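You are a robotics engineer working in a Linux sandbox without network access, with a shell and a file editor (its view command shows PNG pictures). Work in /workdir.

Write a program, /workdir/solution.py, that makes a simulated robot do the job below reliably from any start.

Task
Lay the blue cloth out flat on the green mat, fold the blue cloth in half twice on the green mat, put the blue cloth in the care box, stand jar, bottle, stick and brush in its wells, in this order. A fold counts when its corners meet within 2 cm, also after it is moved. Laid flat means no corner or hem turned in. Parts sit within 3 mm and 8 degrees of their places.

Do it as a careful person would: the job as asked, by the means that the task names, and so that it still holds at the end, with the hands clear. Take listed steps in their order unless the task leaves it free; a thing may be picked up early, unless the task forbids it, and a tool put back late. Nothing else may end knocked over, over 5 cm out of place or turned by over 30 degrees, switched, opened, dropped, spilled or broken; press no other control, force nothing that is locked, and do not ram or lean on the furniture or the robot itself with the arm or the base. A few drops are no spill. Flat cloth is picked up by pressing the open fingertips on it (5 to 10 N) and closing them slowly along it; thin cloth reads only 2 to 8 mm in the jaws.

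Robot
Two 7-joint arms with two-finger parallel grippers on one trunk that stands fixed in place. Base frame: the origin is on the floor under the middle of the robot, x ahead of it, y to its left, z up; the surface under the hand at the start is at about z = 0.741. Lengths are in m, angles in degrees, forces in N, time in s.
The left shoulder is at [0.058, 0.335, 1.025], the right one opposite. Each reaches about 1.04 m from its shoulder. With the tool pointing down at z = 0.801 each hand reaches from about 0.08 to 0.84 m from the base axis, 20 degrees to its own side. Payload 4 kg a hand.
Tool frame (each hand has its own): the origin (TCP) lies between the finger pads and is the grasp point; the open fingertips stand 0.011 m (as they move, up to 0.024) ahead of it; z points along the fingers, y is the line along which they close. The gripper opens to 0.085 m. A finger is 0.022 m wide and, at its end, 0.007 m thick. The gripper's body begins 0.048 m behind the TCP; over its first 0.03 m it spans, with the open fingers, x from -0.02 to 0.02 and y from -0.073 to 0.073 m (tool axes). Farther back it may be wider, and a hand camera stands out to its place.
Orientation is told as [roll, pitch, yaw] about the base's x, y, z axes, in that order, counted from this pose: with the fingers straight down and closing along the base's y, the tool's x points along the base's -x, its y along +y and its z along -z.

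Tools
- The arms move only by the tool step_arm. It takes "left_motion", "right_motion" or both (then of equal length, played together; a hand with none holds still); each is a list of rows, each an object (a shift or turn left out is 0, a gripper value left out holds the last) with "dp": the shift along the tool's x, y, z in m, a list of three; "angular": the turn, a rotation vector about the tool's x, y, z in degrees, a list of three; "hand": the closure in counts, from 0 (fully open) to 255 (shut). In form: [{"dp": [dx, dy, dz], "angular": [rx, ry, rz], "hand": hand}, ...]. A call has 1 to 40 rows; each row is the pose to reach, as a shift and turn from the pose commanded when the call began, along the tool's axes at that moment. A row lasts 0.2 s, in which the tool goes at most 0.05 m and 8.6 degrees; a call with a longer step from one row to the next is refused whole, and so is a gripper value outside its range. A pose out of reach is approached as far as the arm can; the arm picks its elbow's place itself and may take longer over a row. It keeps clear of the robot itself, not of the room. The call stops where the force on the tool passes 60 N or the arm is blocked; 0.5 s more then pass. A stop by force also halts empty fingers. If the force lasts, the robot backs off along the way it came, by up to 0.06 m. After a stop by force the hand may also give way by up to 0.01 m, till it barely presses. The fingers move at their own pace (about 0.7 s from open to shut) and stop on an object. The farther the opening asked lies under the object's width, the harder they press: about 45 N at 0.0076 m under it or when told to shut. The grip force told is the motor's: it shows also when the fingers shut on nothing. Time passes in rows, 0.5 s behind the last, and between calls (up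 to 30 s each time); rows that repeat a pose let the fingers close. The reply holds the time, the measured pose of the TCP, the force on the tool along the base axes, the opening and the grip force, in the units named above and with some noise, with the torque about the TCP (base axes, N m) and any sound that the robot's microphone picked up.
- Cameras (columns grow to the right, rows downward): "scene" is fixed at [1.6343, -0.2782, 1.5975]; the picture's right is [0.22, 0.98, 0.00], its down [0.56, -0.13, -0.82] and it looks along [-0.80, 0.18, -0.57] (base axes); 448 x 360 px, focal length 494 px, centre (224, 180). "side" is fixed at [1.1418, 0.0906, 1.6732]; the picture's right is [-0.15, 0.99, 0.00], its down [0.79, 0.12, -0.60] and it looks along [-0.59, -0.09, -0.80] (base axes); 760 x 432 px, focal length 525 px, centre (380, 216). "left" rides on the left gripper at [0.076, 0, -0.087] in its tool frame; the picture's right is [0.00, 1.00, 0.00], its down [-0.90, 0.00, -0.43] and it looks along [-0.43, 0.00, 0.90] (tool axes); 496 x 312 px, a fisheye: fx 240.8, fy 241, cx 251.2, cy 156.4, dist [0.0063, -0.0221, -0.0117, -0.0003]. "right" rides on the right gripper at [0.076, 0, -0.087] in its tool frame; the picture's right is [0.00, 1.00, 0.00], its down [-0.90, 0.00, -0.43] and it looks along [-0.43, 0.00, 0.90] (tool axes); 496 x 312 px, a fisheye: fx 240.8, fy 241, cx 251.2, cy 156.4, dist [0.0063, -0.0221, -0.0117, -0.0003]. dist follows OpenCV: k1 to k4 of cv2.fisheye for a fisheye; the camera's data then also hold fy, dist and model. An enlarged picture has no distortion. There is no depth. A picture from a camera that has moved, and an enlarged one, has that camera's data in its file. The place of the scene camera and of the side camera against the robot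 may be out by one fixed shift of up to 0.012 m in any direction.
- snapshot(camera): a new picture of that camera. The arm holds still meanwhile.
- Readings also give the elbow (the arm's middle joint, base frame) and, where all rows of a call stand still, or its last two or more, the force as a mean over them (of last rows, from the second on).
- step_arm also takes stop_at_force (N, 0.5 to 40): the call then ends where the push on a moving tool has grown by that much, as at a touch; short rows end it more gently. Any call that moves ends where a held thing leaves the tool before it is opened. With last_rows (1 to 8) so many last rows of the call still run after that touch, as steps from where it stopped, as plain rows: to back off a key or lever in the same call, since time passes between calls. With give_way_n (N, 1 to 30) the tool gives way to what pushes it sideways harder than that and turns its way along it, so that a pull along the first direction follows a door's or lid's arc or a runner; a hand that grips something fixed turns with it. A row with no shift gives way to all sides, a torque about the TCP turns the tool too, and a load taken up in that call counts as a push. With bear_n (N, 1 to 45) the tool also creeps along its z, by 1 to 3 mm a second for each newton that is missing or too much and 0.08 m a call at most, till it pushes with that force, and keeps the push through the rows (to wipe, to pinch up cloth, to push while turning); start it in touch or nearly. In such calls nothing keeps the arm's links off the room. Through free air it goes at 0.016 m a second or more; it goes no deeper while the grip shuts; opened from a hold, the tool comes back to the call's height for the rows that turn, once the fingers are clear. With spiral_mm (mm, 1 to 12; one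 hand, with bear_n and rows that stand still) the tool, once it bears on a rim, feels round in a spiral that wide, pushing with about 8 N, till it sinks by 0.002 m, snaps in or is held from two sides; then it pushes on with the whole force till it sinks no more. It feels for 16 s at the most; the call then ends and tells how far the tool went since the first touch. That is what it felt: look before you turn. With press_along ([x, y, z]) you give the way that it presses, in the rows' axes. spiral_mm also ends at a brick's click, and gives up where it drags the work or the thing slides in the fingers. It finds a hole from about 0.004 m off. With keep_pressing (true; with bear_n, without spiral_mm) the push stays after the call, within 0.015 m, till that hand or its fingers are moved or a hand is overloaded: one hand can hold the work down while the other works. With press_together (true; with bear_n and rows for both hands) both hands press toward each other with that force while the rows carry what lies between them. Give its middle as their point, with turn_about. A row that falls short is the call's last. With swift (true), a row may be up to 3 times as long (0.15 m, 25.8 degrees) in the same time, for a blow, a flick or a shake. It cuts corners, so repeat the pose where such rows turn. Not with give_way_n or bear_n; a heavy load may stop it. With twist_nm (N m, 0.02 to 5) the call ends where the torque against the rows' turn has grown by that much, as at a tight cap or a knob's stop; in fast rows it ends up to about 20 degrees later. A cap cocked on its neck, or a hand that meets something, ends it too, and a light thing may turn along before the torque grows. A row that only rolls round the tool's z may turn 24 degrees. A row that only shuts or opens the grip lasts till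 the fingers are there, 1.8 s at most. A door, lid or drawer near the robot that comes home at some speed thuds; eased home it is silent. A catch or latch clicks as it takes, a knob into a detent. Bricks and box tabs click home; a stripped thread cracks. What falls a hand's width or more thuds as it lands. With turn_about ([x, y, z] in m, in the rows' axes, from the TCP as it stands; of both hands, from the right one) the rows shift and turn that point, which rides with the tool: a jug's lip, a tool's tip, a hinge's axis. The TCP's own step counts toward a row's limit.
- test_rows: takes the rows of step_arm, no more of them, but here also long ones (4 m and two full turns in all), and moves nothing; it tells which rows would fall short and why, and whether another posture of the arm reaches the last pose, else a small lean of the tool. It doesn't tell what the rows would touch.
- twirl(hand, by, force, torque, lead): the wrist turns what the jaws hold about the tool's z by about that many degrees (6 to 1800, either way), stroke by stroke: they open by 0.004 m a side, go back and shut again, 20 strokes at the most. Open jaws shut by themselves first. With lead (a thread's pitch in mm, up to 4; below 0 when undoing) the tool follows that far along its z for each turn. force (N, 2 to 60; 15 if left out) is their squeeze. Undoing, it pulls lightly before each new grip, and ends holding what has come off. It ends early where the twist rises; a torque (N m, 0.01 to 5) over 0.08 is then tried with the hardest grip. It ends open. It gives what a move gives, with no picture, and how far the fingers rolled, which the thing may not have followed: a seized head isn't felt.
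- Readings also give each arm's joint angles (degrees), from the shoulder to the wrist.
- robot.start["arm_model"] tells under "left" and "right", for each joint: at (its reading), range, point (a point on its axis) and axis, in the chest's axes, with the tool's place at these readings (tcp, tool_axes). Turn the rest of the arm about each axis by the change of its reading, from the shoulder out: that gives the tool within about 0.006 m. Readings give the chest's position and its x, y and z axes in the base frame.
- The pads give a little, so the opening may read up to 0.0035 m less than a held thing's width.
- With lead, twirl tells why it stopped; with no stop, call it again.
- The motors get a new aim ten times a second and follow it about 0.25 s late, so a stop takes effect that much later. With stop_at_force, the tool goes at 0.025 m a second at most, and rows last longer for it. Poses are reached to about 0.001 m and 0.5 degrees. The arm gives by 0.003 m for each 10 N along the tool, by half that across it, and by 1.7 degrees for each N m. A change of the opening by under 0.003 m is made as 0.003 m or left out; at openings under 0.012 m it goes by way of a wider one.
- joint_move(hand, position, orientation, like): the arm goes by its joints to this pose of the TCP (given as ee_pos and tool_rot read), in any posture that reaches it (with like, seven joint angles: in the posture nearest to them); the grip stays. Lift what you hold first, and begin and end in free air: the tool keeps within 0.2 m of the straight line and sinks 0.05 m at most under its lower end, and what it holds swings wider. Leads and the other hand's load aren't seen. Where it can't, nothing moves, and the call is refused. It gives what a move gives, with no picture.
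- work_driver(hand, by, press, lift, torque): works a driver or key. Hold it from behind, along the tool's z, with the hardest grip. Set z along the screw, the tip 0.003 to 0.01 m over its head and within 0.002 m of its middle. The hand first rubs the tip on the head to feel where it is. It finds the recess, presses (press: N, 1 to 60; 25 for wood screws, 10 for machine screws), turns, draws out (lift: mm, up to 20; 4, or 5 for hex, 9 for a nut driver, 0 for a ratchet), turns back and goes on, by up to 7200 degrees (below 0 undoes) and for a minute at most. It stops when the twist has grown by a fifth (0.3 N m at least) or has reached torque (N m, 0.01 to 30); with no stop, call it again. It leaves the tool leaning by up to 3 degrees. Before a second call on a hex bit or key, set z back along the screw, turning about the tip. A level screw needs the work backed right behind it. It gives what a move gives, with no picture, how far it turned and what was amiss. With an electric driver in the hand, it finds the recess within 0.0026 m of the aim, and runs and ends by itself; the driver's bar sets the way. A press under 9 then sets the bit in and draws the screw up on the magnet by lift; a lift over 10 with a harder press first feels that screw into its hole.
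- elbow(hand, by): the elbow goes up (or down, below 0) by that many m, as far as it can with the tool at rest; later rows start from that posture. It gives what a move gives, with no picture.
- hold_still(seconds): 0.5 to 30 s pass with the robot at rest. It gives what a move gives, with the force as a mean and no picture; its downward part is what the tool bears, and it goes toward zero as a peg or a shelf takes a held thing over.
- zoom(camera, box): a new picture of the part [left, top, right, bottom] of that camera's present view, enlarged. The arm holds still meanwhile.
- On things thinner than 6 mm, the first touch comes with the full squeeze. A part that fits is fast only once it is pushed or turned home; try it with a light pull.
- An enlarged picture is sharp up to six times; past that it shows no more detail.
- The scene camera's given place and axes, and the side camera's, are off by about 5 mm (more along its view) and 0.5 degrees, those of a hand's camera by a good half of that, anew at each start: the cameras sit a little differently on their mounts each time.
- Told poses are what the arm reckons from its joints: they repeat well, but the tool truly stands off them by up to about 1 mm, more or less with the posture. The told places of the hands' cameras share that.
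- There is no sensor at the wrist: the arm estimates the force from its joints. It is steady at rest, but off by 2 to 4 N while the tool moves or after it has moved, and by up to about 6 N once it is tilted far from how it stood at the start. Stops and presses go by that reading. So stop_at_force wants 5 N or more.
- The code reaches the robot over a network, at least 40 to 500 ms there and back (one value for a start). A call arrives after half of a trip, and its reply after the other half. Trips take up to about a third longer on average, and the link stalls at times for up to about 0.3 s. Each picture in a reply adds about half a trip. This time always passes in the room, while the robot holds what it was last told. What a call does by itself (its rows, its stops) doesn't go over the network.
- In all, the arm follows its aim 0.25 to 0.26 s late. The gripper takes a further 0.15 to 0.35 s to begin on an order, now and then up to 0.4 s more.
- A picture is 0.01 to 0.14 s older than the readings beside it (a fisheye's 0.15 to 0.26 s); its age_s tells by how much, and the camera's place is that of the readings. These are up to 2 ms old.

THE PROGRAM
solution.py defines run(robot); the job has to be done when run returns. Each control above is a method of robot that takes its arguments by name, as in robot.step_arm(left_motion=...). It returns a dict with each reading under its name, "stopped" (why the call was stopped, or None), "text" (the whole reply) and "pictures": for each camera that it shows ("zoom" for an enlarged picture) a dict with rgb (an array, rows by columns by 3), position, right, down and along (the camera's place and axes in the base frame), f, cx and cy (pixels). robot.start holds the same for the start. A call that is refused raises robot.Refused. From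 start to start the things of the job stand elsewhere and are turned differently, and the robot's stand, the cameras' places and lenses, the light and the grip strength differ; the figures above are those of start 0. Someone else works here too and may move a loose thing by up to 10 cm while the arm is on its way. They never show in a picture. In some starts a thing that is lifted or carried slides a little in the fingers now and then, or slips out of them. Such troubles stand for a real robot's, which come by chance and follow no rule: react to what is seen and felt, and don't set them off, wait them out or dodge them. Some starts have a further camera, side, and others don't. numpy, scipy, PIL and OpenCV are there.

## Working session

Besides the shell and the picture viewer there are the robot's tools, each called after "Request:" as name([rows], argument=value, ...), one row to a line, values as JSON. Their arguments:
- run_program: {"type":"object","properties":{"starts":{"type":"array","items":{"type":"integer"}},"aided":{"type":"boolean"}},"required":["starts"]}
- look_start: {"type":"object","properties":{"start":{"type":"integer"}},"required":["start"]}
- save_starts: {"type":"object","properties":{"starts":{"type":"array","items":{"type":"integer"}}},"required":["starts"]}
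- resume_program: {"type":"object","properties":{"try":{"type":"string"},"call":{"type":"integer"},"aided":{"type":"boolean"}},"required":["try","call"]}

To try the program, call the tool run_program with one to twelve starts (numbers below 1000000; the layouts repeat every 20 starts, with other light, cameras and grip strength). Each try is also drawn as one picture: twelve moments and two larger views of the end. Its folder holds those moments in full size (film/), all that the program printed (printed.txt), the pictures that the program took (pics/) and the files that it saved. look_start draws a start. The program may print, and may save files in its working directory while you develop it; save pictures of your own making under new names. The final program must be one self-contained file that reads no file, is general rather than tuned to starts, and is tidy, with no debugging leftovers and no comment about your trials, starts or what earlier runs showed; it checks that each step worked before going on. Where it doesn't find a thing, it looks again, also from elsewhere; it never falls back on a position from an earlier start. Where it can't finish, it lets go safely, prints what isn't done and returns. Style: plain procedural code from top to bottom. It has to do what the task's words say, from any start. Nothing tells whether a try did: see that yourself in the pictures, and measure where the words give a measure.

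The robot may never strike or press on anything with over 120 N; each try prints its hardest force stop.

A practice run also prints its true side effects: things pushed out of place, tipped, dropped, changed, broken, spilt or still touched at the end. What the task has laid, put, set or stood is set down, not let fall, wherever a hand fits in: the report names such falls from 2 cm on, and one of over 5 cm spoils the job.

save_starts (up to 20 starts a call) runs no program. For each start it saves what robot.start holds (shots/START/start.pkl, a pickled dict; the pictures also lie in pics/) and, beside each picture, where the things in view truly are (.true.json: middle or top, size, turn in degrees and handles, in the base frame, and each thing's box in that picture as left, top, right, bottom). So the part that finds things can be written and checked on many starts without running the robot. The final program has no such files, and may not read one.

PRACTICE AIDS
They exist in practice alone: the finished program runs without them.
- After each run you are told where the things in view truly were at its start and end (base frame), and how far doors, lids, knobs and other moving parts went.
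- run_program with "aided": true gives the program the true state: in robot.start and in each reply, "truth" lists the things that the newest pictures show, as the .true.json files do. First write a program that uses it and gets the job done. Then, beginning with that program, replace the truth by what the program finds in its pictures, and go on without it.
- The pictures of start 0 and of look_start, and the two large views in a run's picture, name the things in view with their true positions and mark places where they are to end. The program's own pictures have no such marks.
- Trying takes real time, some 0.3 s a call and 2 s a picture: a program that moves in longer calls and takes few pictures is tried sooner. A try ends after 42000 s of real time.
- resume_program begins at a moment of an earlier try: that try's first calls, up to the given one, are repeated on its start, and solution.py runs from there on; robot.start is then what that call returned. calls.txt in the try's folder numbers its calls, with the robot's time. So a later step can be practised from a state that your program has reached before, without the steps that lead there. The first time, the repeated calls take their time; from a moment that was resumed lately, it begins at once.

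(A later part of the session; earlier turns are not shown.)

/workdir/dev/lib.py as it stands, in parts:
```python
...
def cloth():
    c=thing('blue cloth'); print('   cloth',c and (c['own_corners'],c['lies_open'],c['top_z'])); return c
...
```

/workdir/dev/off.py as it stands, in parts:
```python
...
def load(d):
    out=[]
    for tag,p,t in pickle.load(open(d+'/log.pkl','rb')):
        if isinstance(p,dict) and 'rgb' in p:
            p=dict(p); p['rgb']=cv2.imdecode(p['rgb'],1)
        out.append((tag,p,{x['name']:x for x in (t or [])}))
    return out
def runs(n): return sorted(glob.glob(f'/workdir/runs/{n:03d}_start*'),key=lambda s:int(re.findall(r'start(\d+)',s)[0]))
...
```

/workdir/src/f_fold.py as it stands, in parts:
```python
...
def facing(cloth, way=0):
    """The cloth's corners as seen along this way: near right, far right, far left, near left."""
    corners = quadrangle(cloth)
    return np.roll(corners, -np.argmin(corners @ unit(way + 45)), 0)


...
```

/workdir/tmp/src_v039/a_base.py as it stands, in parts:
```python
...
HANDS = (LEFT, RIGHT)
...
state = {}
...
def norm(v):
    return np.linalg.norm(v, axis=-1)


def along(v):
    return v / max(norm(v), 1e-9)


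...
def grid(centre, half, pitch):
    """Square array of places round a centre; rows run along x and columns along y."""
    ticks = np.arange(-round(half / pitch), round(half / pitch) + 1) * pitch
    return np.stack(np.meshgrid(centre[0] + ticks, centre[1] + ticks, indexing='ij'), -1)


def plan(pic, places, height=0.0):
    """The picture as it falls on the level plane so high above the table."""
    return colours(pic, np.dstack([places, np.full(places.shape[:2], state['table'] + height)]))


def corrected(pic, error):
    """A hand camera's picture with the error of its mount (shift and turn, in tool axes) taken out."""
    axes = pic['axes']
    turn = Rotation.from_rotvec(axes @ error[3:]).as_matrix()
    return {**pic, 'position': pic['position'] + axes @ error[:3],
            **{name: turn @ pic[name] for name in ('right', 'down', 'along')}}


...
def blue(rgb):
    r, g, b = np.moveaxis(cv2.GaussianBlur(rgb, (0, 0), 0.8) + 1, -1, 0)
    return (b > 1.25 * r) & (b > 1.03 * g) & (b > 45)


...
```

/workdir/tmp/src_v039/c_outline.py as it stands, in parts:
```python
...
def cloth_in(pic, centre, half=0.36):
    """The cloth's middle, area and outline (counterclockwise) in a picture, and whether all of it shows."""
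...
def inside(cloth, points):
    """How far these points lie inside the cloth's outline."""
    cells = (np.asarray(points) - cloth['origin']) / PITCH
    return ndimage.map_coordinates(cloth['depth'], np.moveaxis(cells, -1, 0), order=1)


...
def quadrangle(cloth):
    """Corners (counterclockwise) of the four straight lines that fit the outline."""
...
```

View /workdir/tmp/t.png

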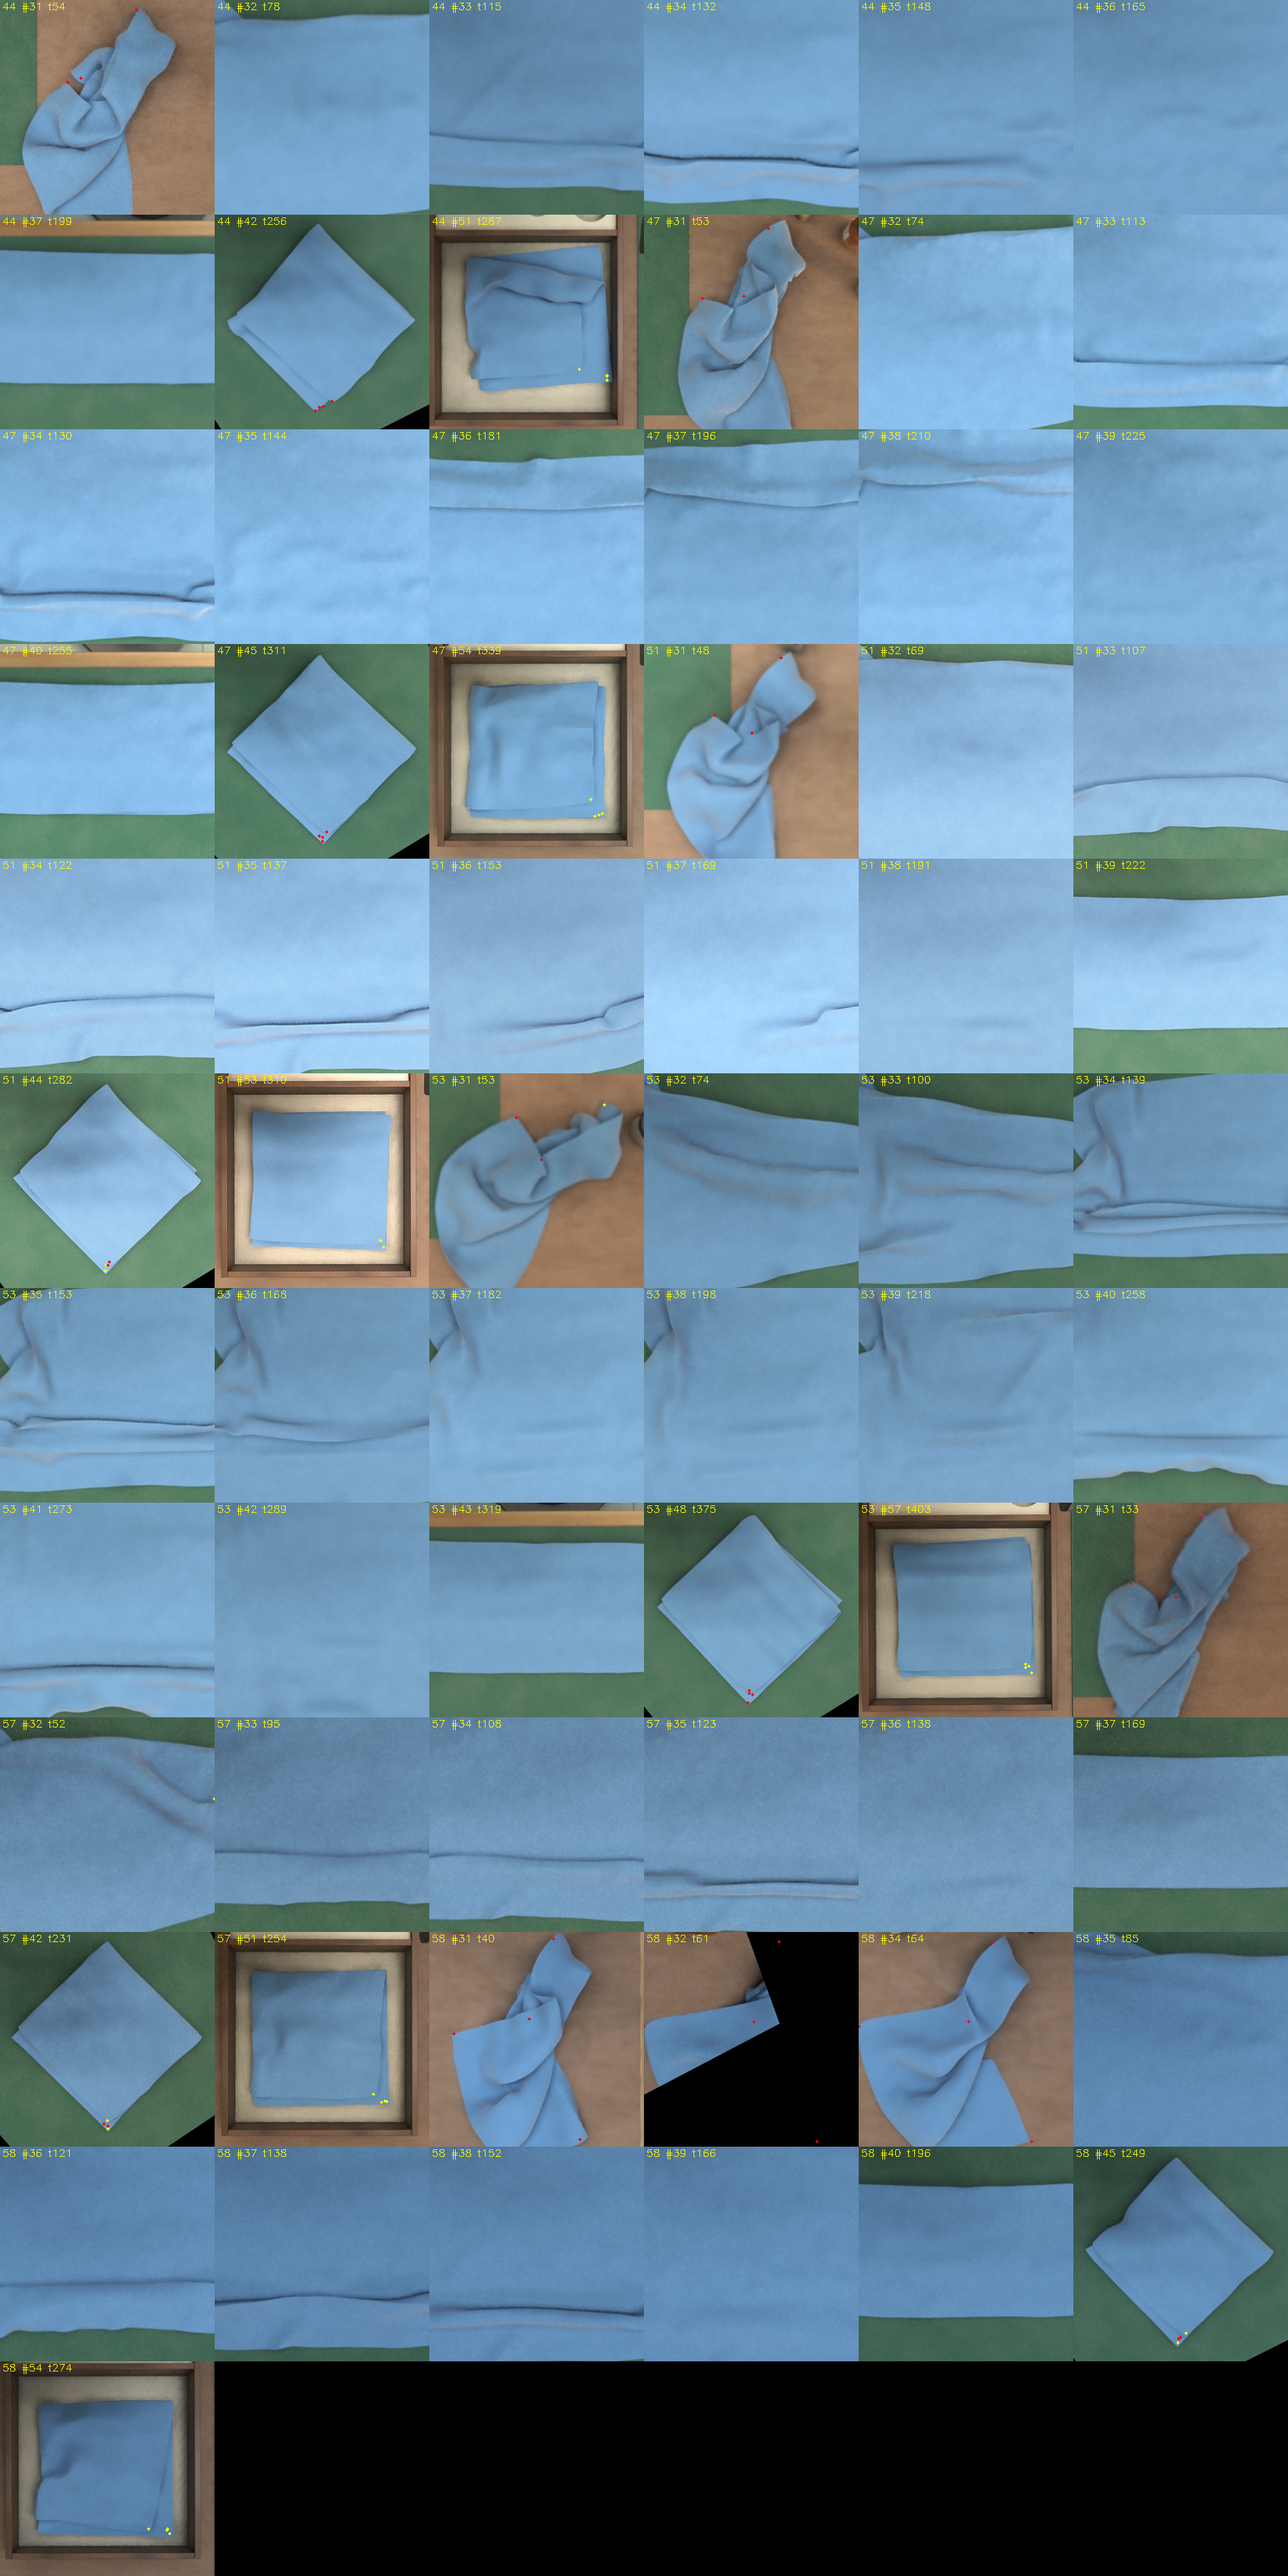

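```bash
cd /workdir && cat > tmp/w8.py <<'E'
import sys,re,ast,glob,numpy as np
a=np.radians(-45); R=np.array([[np.cos(a),np.sin(a)],[-np.sin(a),np.cos(a)]])
for n in sys.argv[1:]:
  for d in sorted(glob.glob(f'/workdir/runs/{int(n):03d}_start*')):
    L=open(d+'/steps.txt').read().splitlines()
    for t in [l.split()[0] for l in open(d+'/notes.txt') if ' nip ' in l]:
        i=max(k for k,l in enumerate(L) if l.split()[1]==t and 'step_arm' in l)
        P=lambda l:np.array(ast.literal_eval(re.search(r'R(\[.*?\])',l).group(1)))*1000
        C=lambda l:np.array(ast.literal_eval(re.search(r'(\[\[.*\]\])\s*$',l).group(1)))[:,:2]*1000
        j=max(k for k in range(i) if 'press/bear' in L[k])
        print(d[-11:],'dt',round(float(L[i].split()[1])-float(L[j].split()[1]),1),'calls',i-j,'tcp',np.round(R@(P(L[i])-P(L[j]))[:2],1),'z',P(L[j])[2],P(L[i])[2],'w',L[i].split(']')[2].split()[0],'v',np.round(((C(L[i])-C(L[j]))@R.T)[:,1]).astype(int))
E
python3 tmp/w8.py 39 43; ls runs/043_start44; grep -n "" runs/043_start44/calls.txt | sed -n 134,139p | cut -c1-400
```

```text
043_start44 dt 3.2 calls 1 tcp [-0.3 14. ] z 766.5 766.1 w 0.0017 v [  9 -15   6   8]
043_start46 dt 2.5 calls 1 tcp [ 0.3 14.1] z 766.4 766.5 w 0.004 v [3 3 1 1]
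043_start47 dt 2.6 calls 1 tcp [-2.1 15.5] z 766.8000000000001 768.3 w 0.0035 v [ 4 -4  3  4]
043_start49 dt 2.4 calls 1 tcp [ 0.8 13.9] z 766.7 770.3 w 0.002 v [5 7 6 1]
043_start51 dt 2.4 calls 1 tcp [ 0.6 14.4] z 766.5 766.4 w 0.0035 v [4 4 1 3]
043_start53 dt 2.5 calls 1 tcp [ 0.7 13.9] z 766.7 769.5999999999999 w 0.0051 v [7 8 6 6]
043_start55 dt 2.7 calls 1 tcp [-1.  14.3] z 766.7 769.1 w 0.003 v [ 1 -6  1  2]
043_start56 dt 2.4 calls 1 tcp [-1.1 11.5] z 766.3 766.7 w 0.0051 v [ 0 -2  0  1]
043_start57 dt 2.8 calls 1 tcp [-1.1 15.7] z 767.1 769.5 w 0.003 v [ 1 -8  1  1]
043_start58 dt 2.2 calls 1 tcp [-1.  13.7] z 766.5999999999999 770.8000000000001 w 0.004 v [  2 -10   1   1]
043_start59 dt 2.3 calls 1 tcp [ 0.1 12.1] z 767.0 766.9 w 0.0043 v [0 1 0 1]
calls.txt
film
film.png
log.pkl
notes.txt
pics
printed.txt
solution.py
steps.txt
134:134 259.6 s step_arm
135:135 261.3 s step_arm
136:136 262.8 s step_arm
137:137 266.0 s step_arm
138:138 271.3 s step_arm
139:139 271.7 s zoom
```

```bash
cd /workdir && cat dev/srcmod.py; sed -n 1,40p dev/off.py; cat > tmp/w9.py <<'E'
# collect quarter pictures (on mat and in box) with truth
import sys,re,pickle; sys.path.insert(0,'/workdir/dev')
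from srcmod import *
out=[]
for n in map(int,sys.argv[1:]):
  for d in off.runs(n):
    s=d.split('start')[-1]
    for i,(tag,p,T) in enumerate(off.load(d)):
        if not('look_at_cloth' in tag and isinstance(p,dict) and 'rgb' in p) or p.get('model')=='fisheye' or p['cam'] not in HANDS or 'blue cloth' not in T: continue
        C=np.array(T['blue cloth']['own_corners'])
        if norm(C[:,None,:2]-C[None,:,:2]).max()>0.06: continue
        st=p['state']; p=corrected(p,p['mount']); p['rgb']=(p['rgb']*st['balance'][p['cam']]).astype(np.float32)
        out.append((f'{n}:{s}#{i}',p,st,C))
pickle.dump(out,open('/workdir/tmp/quarters.pkl','wb')); print(len(out),out[0][1]['rgb'].shape)
E
python3 tmp/w9.py 36 39 43
```

```text
# exec all src files into the caller's namespace
import glob,sys
sys.path.insert(0,'/workdir/dev')
def peek(*a): pass
for _f in sorted(glob.glob('/workdir/src/*.py')): exec(compile(open(_f).read(),_f,'exec'))
import off,pickle
def start(k): return pickle.load(open(f'/workdir/shots/{k%20}/start.pkl','rb'))
def shot_truth(k):
    import json
    return {t['name']:t for t in json.load(open(f'/workdir/shots/{k%20}/pics/000_scene.true.json'))['things']}
def fixed(p):
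    state.update(p['state'])
    if 'balance' in p['state'] and 'mount' in p: p=dict(p,rgb=(p['rgb']*p['state']['balance'][p['cam']]).astype(np.float32))
    return without_fingers(corrected(p,p['mount']),p['tcp'],p['width']) if 'mount' in p else p
import sys,glob,pickle,re
sys.path.insert(0,'/workdir/dev')
import numpy as np, cv2
def load(d):
    out=[]
    for tag,p,t in pickle.load(open(d+'/log.pkl','rb')):
        if isinstance(p,dict) and 'rgb' in p:
            p=dict(p); p['rgb']=cv2.imdecode(p['rgb'],1)
        out.append((tag,p,{x['name']:x for x in (t or [])}))
    return out
def runs(n): return sorted(glob.glob(f'/workdir/runs/{n:03d}_start*'),key=lambda s:int(re.findall(r'start(\d+)',s)[0]))
def grid(ims,cols,out='/workdir/tmp/t.png',labels=None):
    h=max(i.shape[0] for i in ims); w=max(i.shape[1] for i in ims); o=[]
    for k,i in enumerate(ims):
        if i.ndim==2: i=np.dstack([i]*3)
        i=cv2.copyMakeBorder(np.ascontiguousarray(i[:,:,::-1]),0,h-i.shape[0],0,w-i.shape[1],cv2.BORDER_CONSTANT)
        if labels: cv2.putText(i,str(labels[k]),(3,14),0,0.5,(0,255,255),1)
        o.append(i)
    while len(o)%cols: o.append(np.zeros_like(o[0]))
    cv2.imwrite(out,np.vstack([np.hstack(o[r:r+cols]) for r in range(0,len(o),cols)]))
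51 (496, 496, 3)
```

```bash
cd /workdir && cat > tmp/w10.py <<'E'
import sys,re,pickle; sys.path.insert(0,'/workdir/dev')
from srcmod import *
Q=pickle.load(open('tmp/quarters.pkl','rb')); ims=[];lab=[]
for name,p,st,C in Q:
    state.update(st); inbox=C[:,2].min()>0.7455
    c=cloth_in(p,C[:,:2].mean(0),0.3)
    if c is None: continue
    K=quadrangle(c); k=np.argmin(norm(K-C[:,:2].mean(0))); o=K[k]; a=along(K[k-1]-o); b=along(K[(k+1)%4]-o)
    t=np.arange(-0.008,0.085,0.0005); P=o+t[:,None,None]*a+t[None,:,None]*b
    v=np.log(plan(p,P,0.008 if inbox else 0.003).sum(-1)+10); m=blue(plan(p,P,0.008 if inbox else 0.003)).astype(np.float32); m=ndimage.binary_erosion(m,iterations=2).astype(np.float32)
    G=lambda x,s:cv2.GaussianBlur(x,(0,0),s)
    h=(G(v*m,1.2)/(G(m,1.2)+1e-6)-G(v*m,12)/(G(m,12)+1e-6))*m
    im=np.dstack([np.clip(128+h*2000,0,255)]*3).astype(np.uint8).copy()
    for j,X in enumerate(C):
        u=np.linalg.solve(np.array([a,b]).T,X[:2]-o); cv2.circle(im,(int((u[1]+.008)/.0005),int((u[0]+.008)/.0005)),2,(255,0,0) if j==1 else (0,255,0),-1)
    ims.append(im); lab.append(name+('B' if inbox else ''))
off.grid(ims,9,labels=lab)
E
python3 tmp/w10.py
```

```text
(no output)
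```

View /workdir/tmp/t.png

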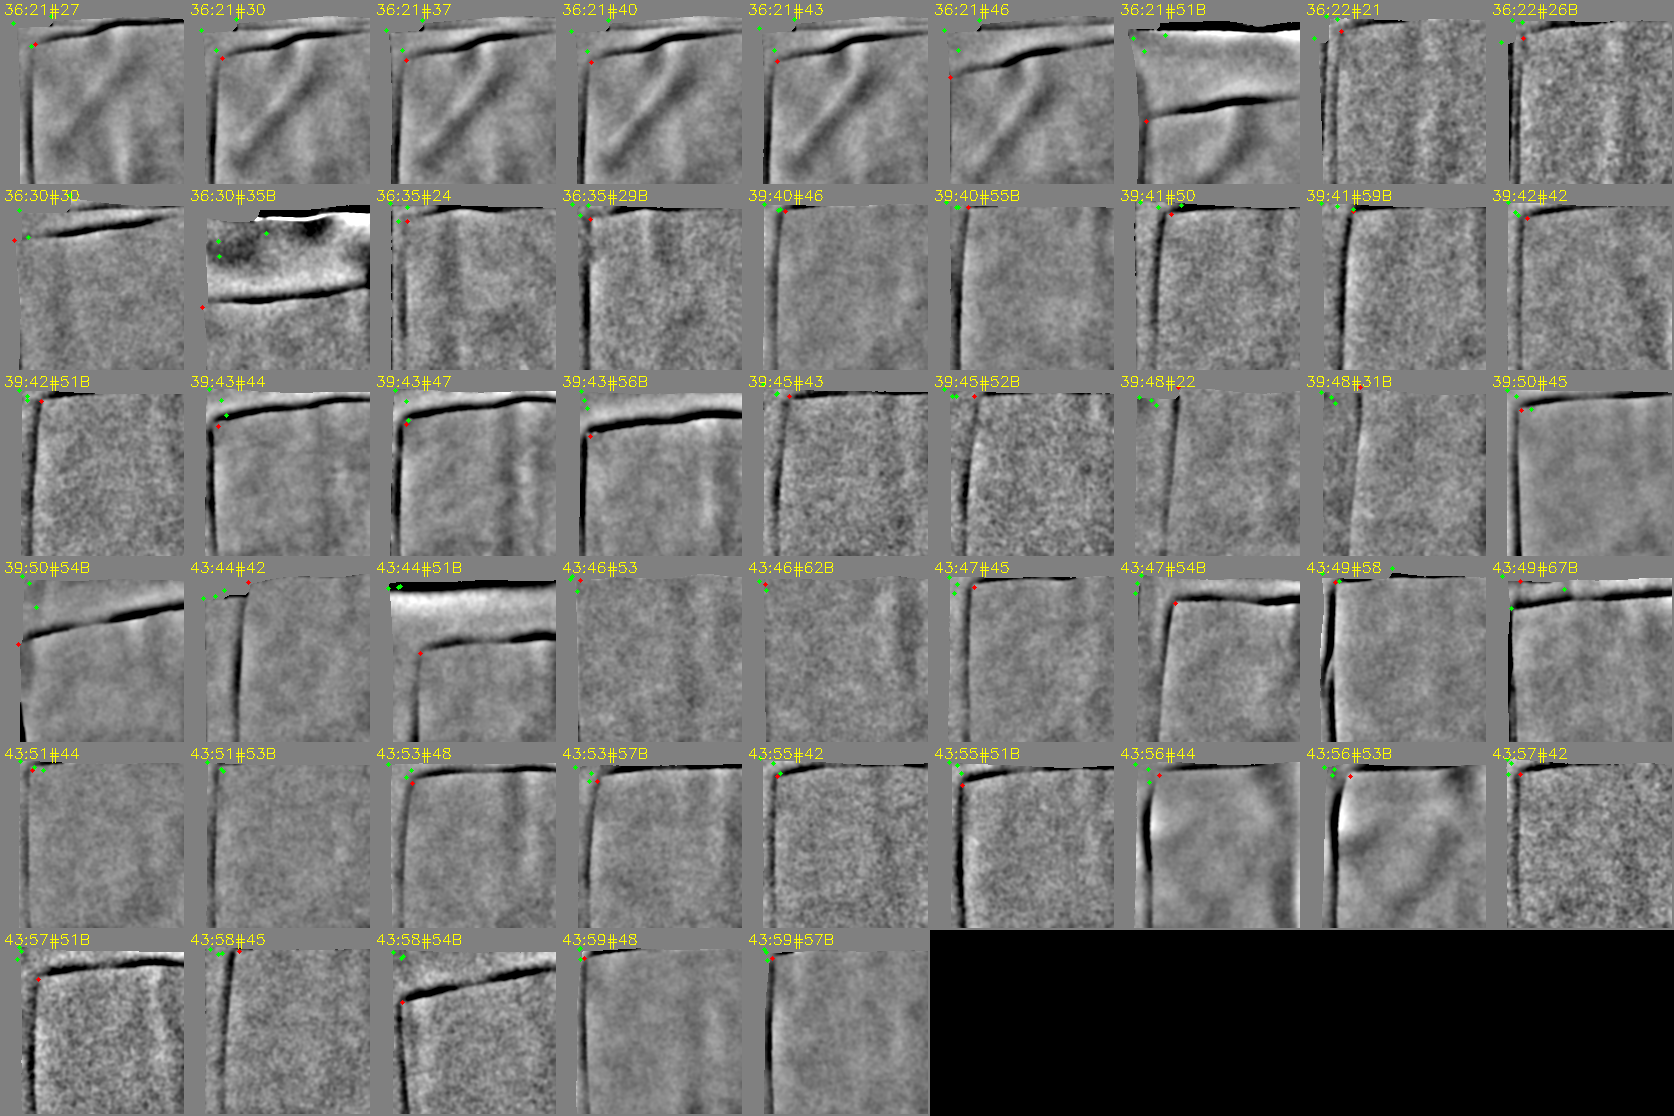

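```bash
cd /workdir && cat > tmp/w11.py <<'E'
import sys,re,pickle; sys.path.insert(0,'/workdir/dev')
from srcmod import *
def top_corner(cloth, way):
    """The open corner of the twice folded cloth, and the corner of its top layer, whose hems show as dark lines."""
    corners = facing(cloth, way)
    sides = np.array([along(corners[k] - corners[1]) for k in (0, 2)])
    depths, runs, slopes = np.arange(-0.004, 0.056, 0.0005), np.arange(0.02, 0.07, 0.001), np.linspace(-0.24, 0.24, 17)
    lines = []; dbg=[]
    for side, inward in (sides, sides[::-1]):
        dark = []
        for slope in slopes:
            strip = corners[1] + depths[:, None, None] * inward + runs[:, None] * (side + slope * inward)
            shade = np.log(plan(cloth['pic'], strip).sum(-1) + 10)
            shade = ndimage.gaussian_filter(shade, (1.5, 3))
            groove = np.minimum(np.roll(shade, 6, 0), np.roll(shade, -6, 0)) - shade
            dark.append(np.clip(groove * (inside(cloth, strip) > 0.004), -0.02, 0.02).mean(1)[:-6])
        dark = np.array(dark)
        best = dark.max(0)
        found = np.nonzero((best > max(TH, 0.5 * best.max())) & (best == ndimage.maximum_filter1d(best, 13)))[0]
        dbg.append((round(best.max(),4),round(best[50:].max(),4)))
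        lines.append((depths[found[-1]], slopes[np.argmax(dark[:, found[-1]])]) if len(found) else (0, 0))
    (a, m), (b, n) = lines
    return corners[1], corners[1] + np.linalg.solve([[-m, 1], [1, -n]], [a, b]) @ sides, dbg,sides
TH=0.005
Q=pickle.load(open('tmp/quarters.pkl','rb'))
for name,p,st,C in Q:
    state.update(st); inbox=C[:,2].min()>0.7455
    c=cloth_in(p,C[:,:2].mean(0),0.3)
    o,t,dbg,sides=top_corner(c,90 if inbox else 45)
    mm=lambda v:np.round(v*1000).astype(int).tolist()
    rest=C[[0,2,3],:2]
    print(name,'B' if inbox else ' ','seen',mm(sides@(t-o)),'true',mm(sides@(C[1,:2]-rest.mean(0))),'max',mm(norm(C[1,:2]-rest).max()),'rest',mm(norm(rest[:,None]-rest).max()),[(float(a),float(b)) for a,b in dbg])
E
python3 tmp/w11.py
```

```text
36:21#27   seen [10, 7] true [8, 1] max 16 rest 19 [(0.016100000590085983, -0.0006000000284984708), (0.010200000368058681, -0.0012000000569969416)]
36:21#30   seen [19, 6] true [12, 2] max 21 rest 18 [(0.014999999664723873, -0.0008999999845400453), (0.019999999552965164, 0.019999999552965164)]Traceback (most recent call last):
  File "/workdir/tmp/w11.py", line 29, in <module>
    o,t,dbg,sides=top_corner(c,90 if inbox else 45)
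                  ~~~~~~~~~~^^^^^^^^^^^^^^^^^^^^^^^
  File "/workdir/tmp/w11.py", line 5, in top_corner
    corners = facing(cloth, way)
  File "/workdir/src/f_fold.py", line 6, in facing
    corners = quadrangle(cloth)
  File "/workdir/src/c_outline.py", line 71, in quadrangle
    outline = cloth['outline']
              ~~~~~^^^^^^^^^^^
TypeError: 'NoneType' object is not subscriptable
```

```bash
cd /workdir && python3 - <<'E'
s=open('tmp/w11.py').read()
s=s.replace("    o,t,dbg","    if c is None: continue\n    o,t,dbg").replace("[(float(a),float(b)) for a,b in dbg]","mm(10*np.array(dbg))")
s=s.replace("shade = np.log(plan(cloth['pic'], strip).sum(-1) + 10)","shade = np.log(plan(cloth['pic'], strip)[..., 2] + 10)")
open('tmp/w11.py','w').write(s)
E
python3 tmp/w11.py
```

```text
36:21#27   seen [13, 6] true [8, 1] max 16 rest 19 [[144, -1], [92, -15]]
36:21#30   seen [20, 7] true [12, 2] max 21 rest 18 [[102, -6], [200, 200]]
36:21#37   seen [22, 2] true [13, 2] max 22 rest 19 [[76, -16], [200, 200]]
36:21#40   seen [21, 1] true [14, 1] max 22 rest 19 [[62, -15], [198, 198]]
36:21#43   seen [23, 2] true [14, 1] max 22 rest 18 [[66, -13], [183, 183]]
36:21#46   seen [30, 0] true [22, -5] max 32 rest 18 [[19, 19], [192, 192]]
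36:21#51 B seen [50, 1] true [40, 0] max 44 rest 16 [[46, -6], [200, 200]]
36:22#21   seen [0, 9] true [4, 8] max 14 rest 15 [[171, 51], [29, 26]]
36:22#26 B seen [0, 0] true [5, 6] max 11 rest 14 [[37, 37], [33, 33]]
36:30#30   seen [20, 0] true [13, -12] max 35 rest 29 [[23, 14], [200, 162]]
36:30#35 B seen [50, -1] true [32, -17] max 49 rest 26 [[4, 4], [200, 200]]
36:35#24   seen [0, 6] true [5, 4] max 12 rest 9 [[146, 56], [9, 5]]
36:35#29 B seen [0, 5] true [5, 5] max 11 rest 8 [[138, 28], [28, 28]]
39:40#46   seen [0, 7] true [2, 6] max 11 rest 8 [[169, 14], [11, 11]]
39:40#55 B seen [0, -2] true [1, 7] max 11 rest 6 [[126, 12], [12, 12]]
39:41#50   seen [0, 12] true [5, 5] max 17 rest 21 [[196, 19], [93, 9]]
39:41#59 B seen [0, 11] true [2, 8] max 16 rest 16 [[195, 8], [15, 9]]
39:42#42   seen [0, 7] true [4, 6] max 12 rest 8 [[182, 13], [17, 17]]
39:42#51 B seen [0, 7] true [2, 8] max 12 rest 6 [[165, 36], [16, 16]]
39:43#44   seen [16, 0] true [12, -1] max 19 rest 15 [[18, 2], [200, 12]]
39:43#47   seen [15, 0] true [10, 2] max 18 rest 16 [[6, 6], [200, 9]]
39:43#56 B seen [21, 2] true [18, 3] max 23 rest 9 [[137, 7], [200, 200]]
39:45#43   seen [0, 12] true [3, 8] max 14 rest 8 [[193, 23], [22, 22]]
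39:45#52 B seen [0, 11] true [1, 12] max 15 rest 7 [[159, 25], [27, 27]]
39:48#22   seen [0, 22] true [-7, 14] max 20 rest 9 [[184, 184], [11, 3]]
39:48#31 B seen [0, -2] true [-5, 15] max 19 rest 9 [[77, 8], [15, 15]]
39:50#45   seen [-1, 5] true [6, 2] max 12 rest 15 [[199, 6], [99, 5]]
39:50#54 B seen [28, 2] true [28, -5] max 34 rest 17 [[68, 21], [197, 197]]
43:44#42   seen [1, 20] true [-6, 17] max 24 rest 11 [[200, 193], [7, -2]]
43:44#51 B seen [34, 15] true [33, 13] max 36 rest 6 [[79, 65], [195, 195]]
43:46#53   seen [0, 0] true [-1, 3] max 6 rest 8 [[23, 23], [6, 6]]
43:46#62 B seen [0, 0] true [0, 2] max 4 rest 6 [[20, 20], [30, 10]]
43:47#45   seen [0, 9] true [1, 10] max 13 rest 8 [[173, 19], [9, 8]]
43:47#54 B seen [9, 17] true [10, 19] max 22 rest 9 [[119, 85], [200, 7]]
43:49#58   seen [0, 11] true [4, -8] max 29 rest 35 [[104, 11], [10, 10]]
43:49#67 B seen [13, -1] true [-5, -3] max 22 rest 31 [[126, 15], [200, 7]]
43:51#44   seen [0, 0] true [2, -1] max 7 rest 12 [[20, 14], [11, 8]]
43:51#53 B seen [0, -1] true [1, 2] max 8 rest 9 [[106, 15], [25, 25]]
43:53#48   seen [6, 9] true [6, 5] max 15 rest 12 [[145, 5], [93, 11]]
43:53#57 B seen [0, 6] true [4, 6] max 13 rest 10 [[154, 5], [24, 8]]
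43:55#42   seen [0, 5] true [5, 3] max 12 rest 12 [[159, 37], [23, 23]]
43:55#51 B seen [0, 5] true [9, 3] max 13 rest 8 [[200, 18], [46, 18]]
43:56#44   seen [0, 5] true [2, 8] max 13 rest 11 [[200, 0], [12, -6]]
43:56#53 B seen [0, 9] true [3, 10] max 14 rest 6 [[200, -7], [25, -5]]
43:57#42   seen [0, 6] true [4, 5] max 10 rest 8 [[145, 6], [25, 14]]
43:57#51 B seen [12, 6] true [13, 9] max 18 rest 6 [[172, 31], [200, 28]]
43:58#45   seen [0, 12] true [-1, 11] max 15 rest 7 [[189, 14], [13, 13]]
43:58#54 B seen [26, 4] true [23, 2] max 25 rest 5 [[156, 20], [200, 200]]
43:59#48   seen [0, 5] true [3, 2] max 5 rest 6 [[103, 17], [17, 17]]
43:59#57 B seen [0, -1] true [2, 3] max 6 rest 5 [[82, 23], [11, 11]]
```

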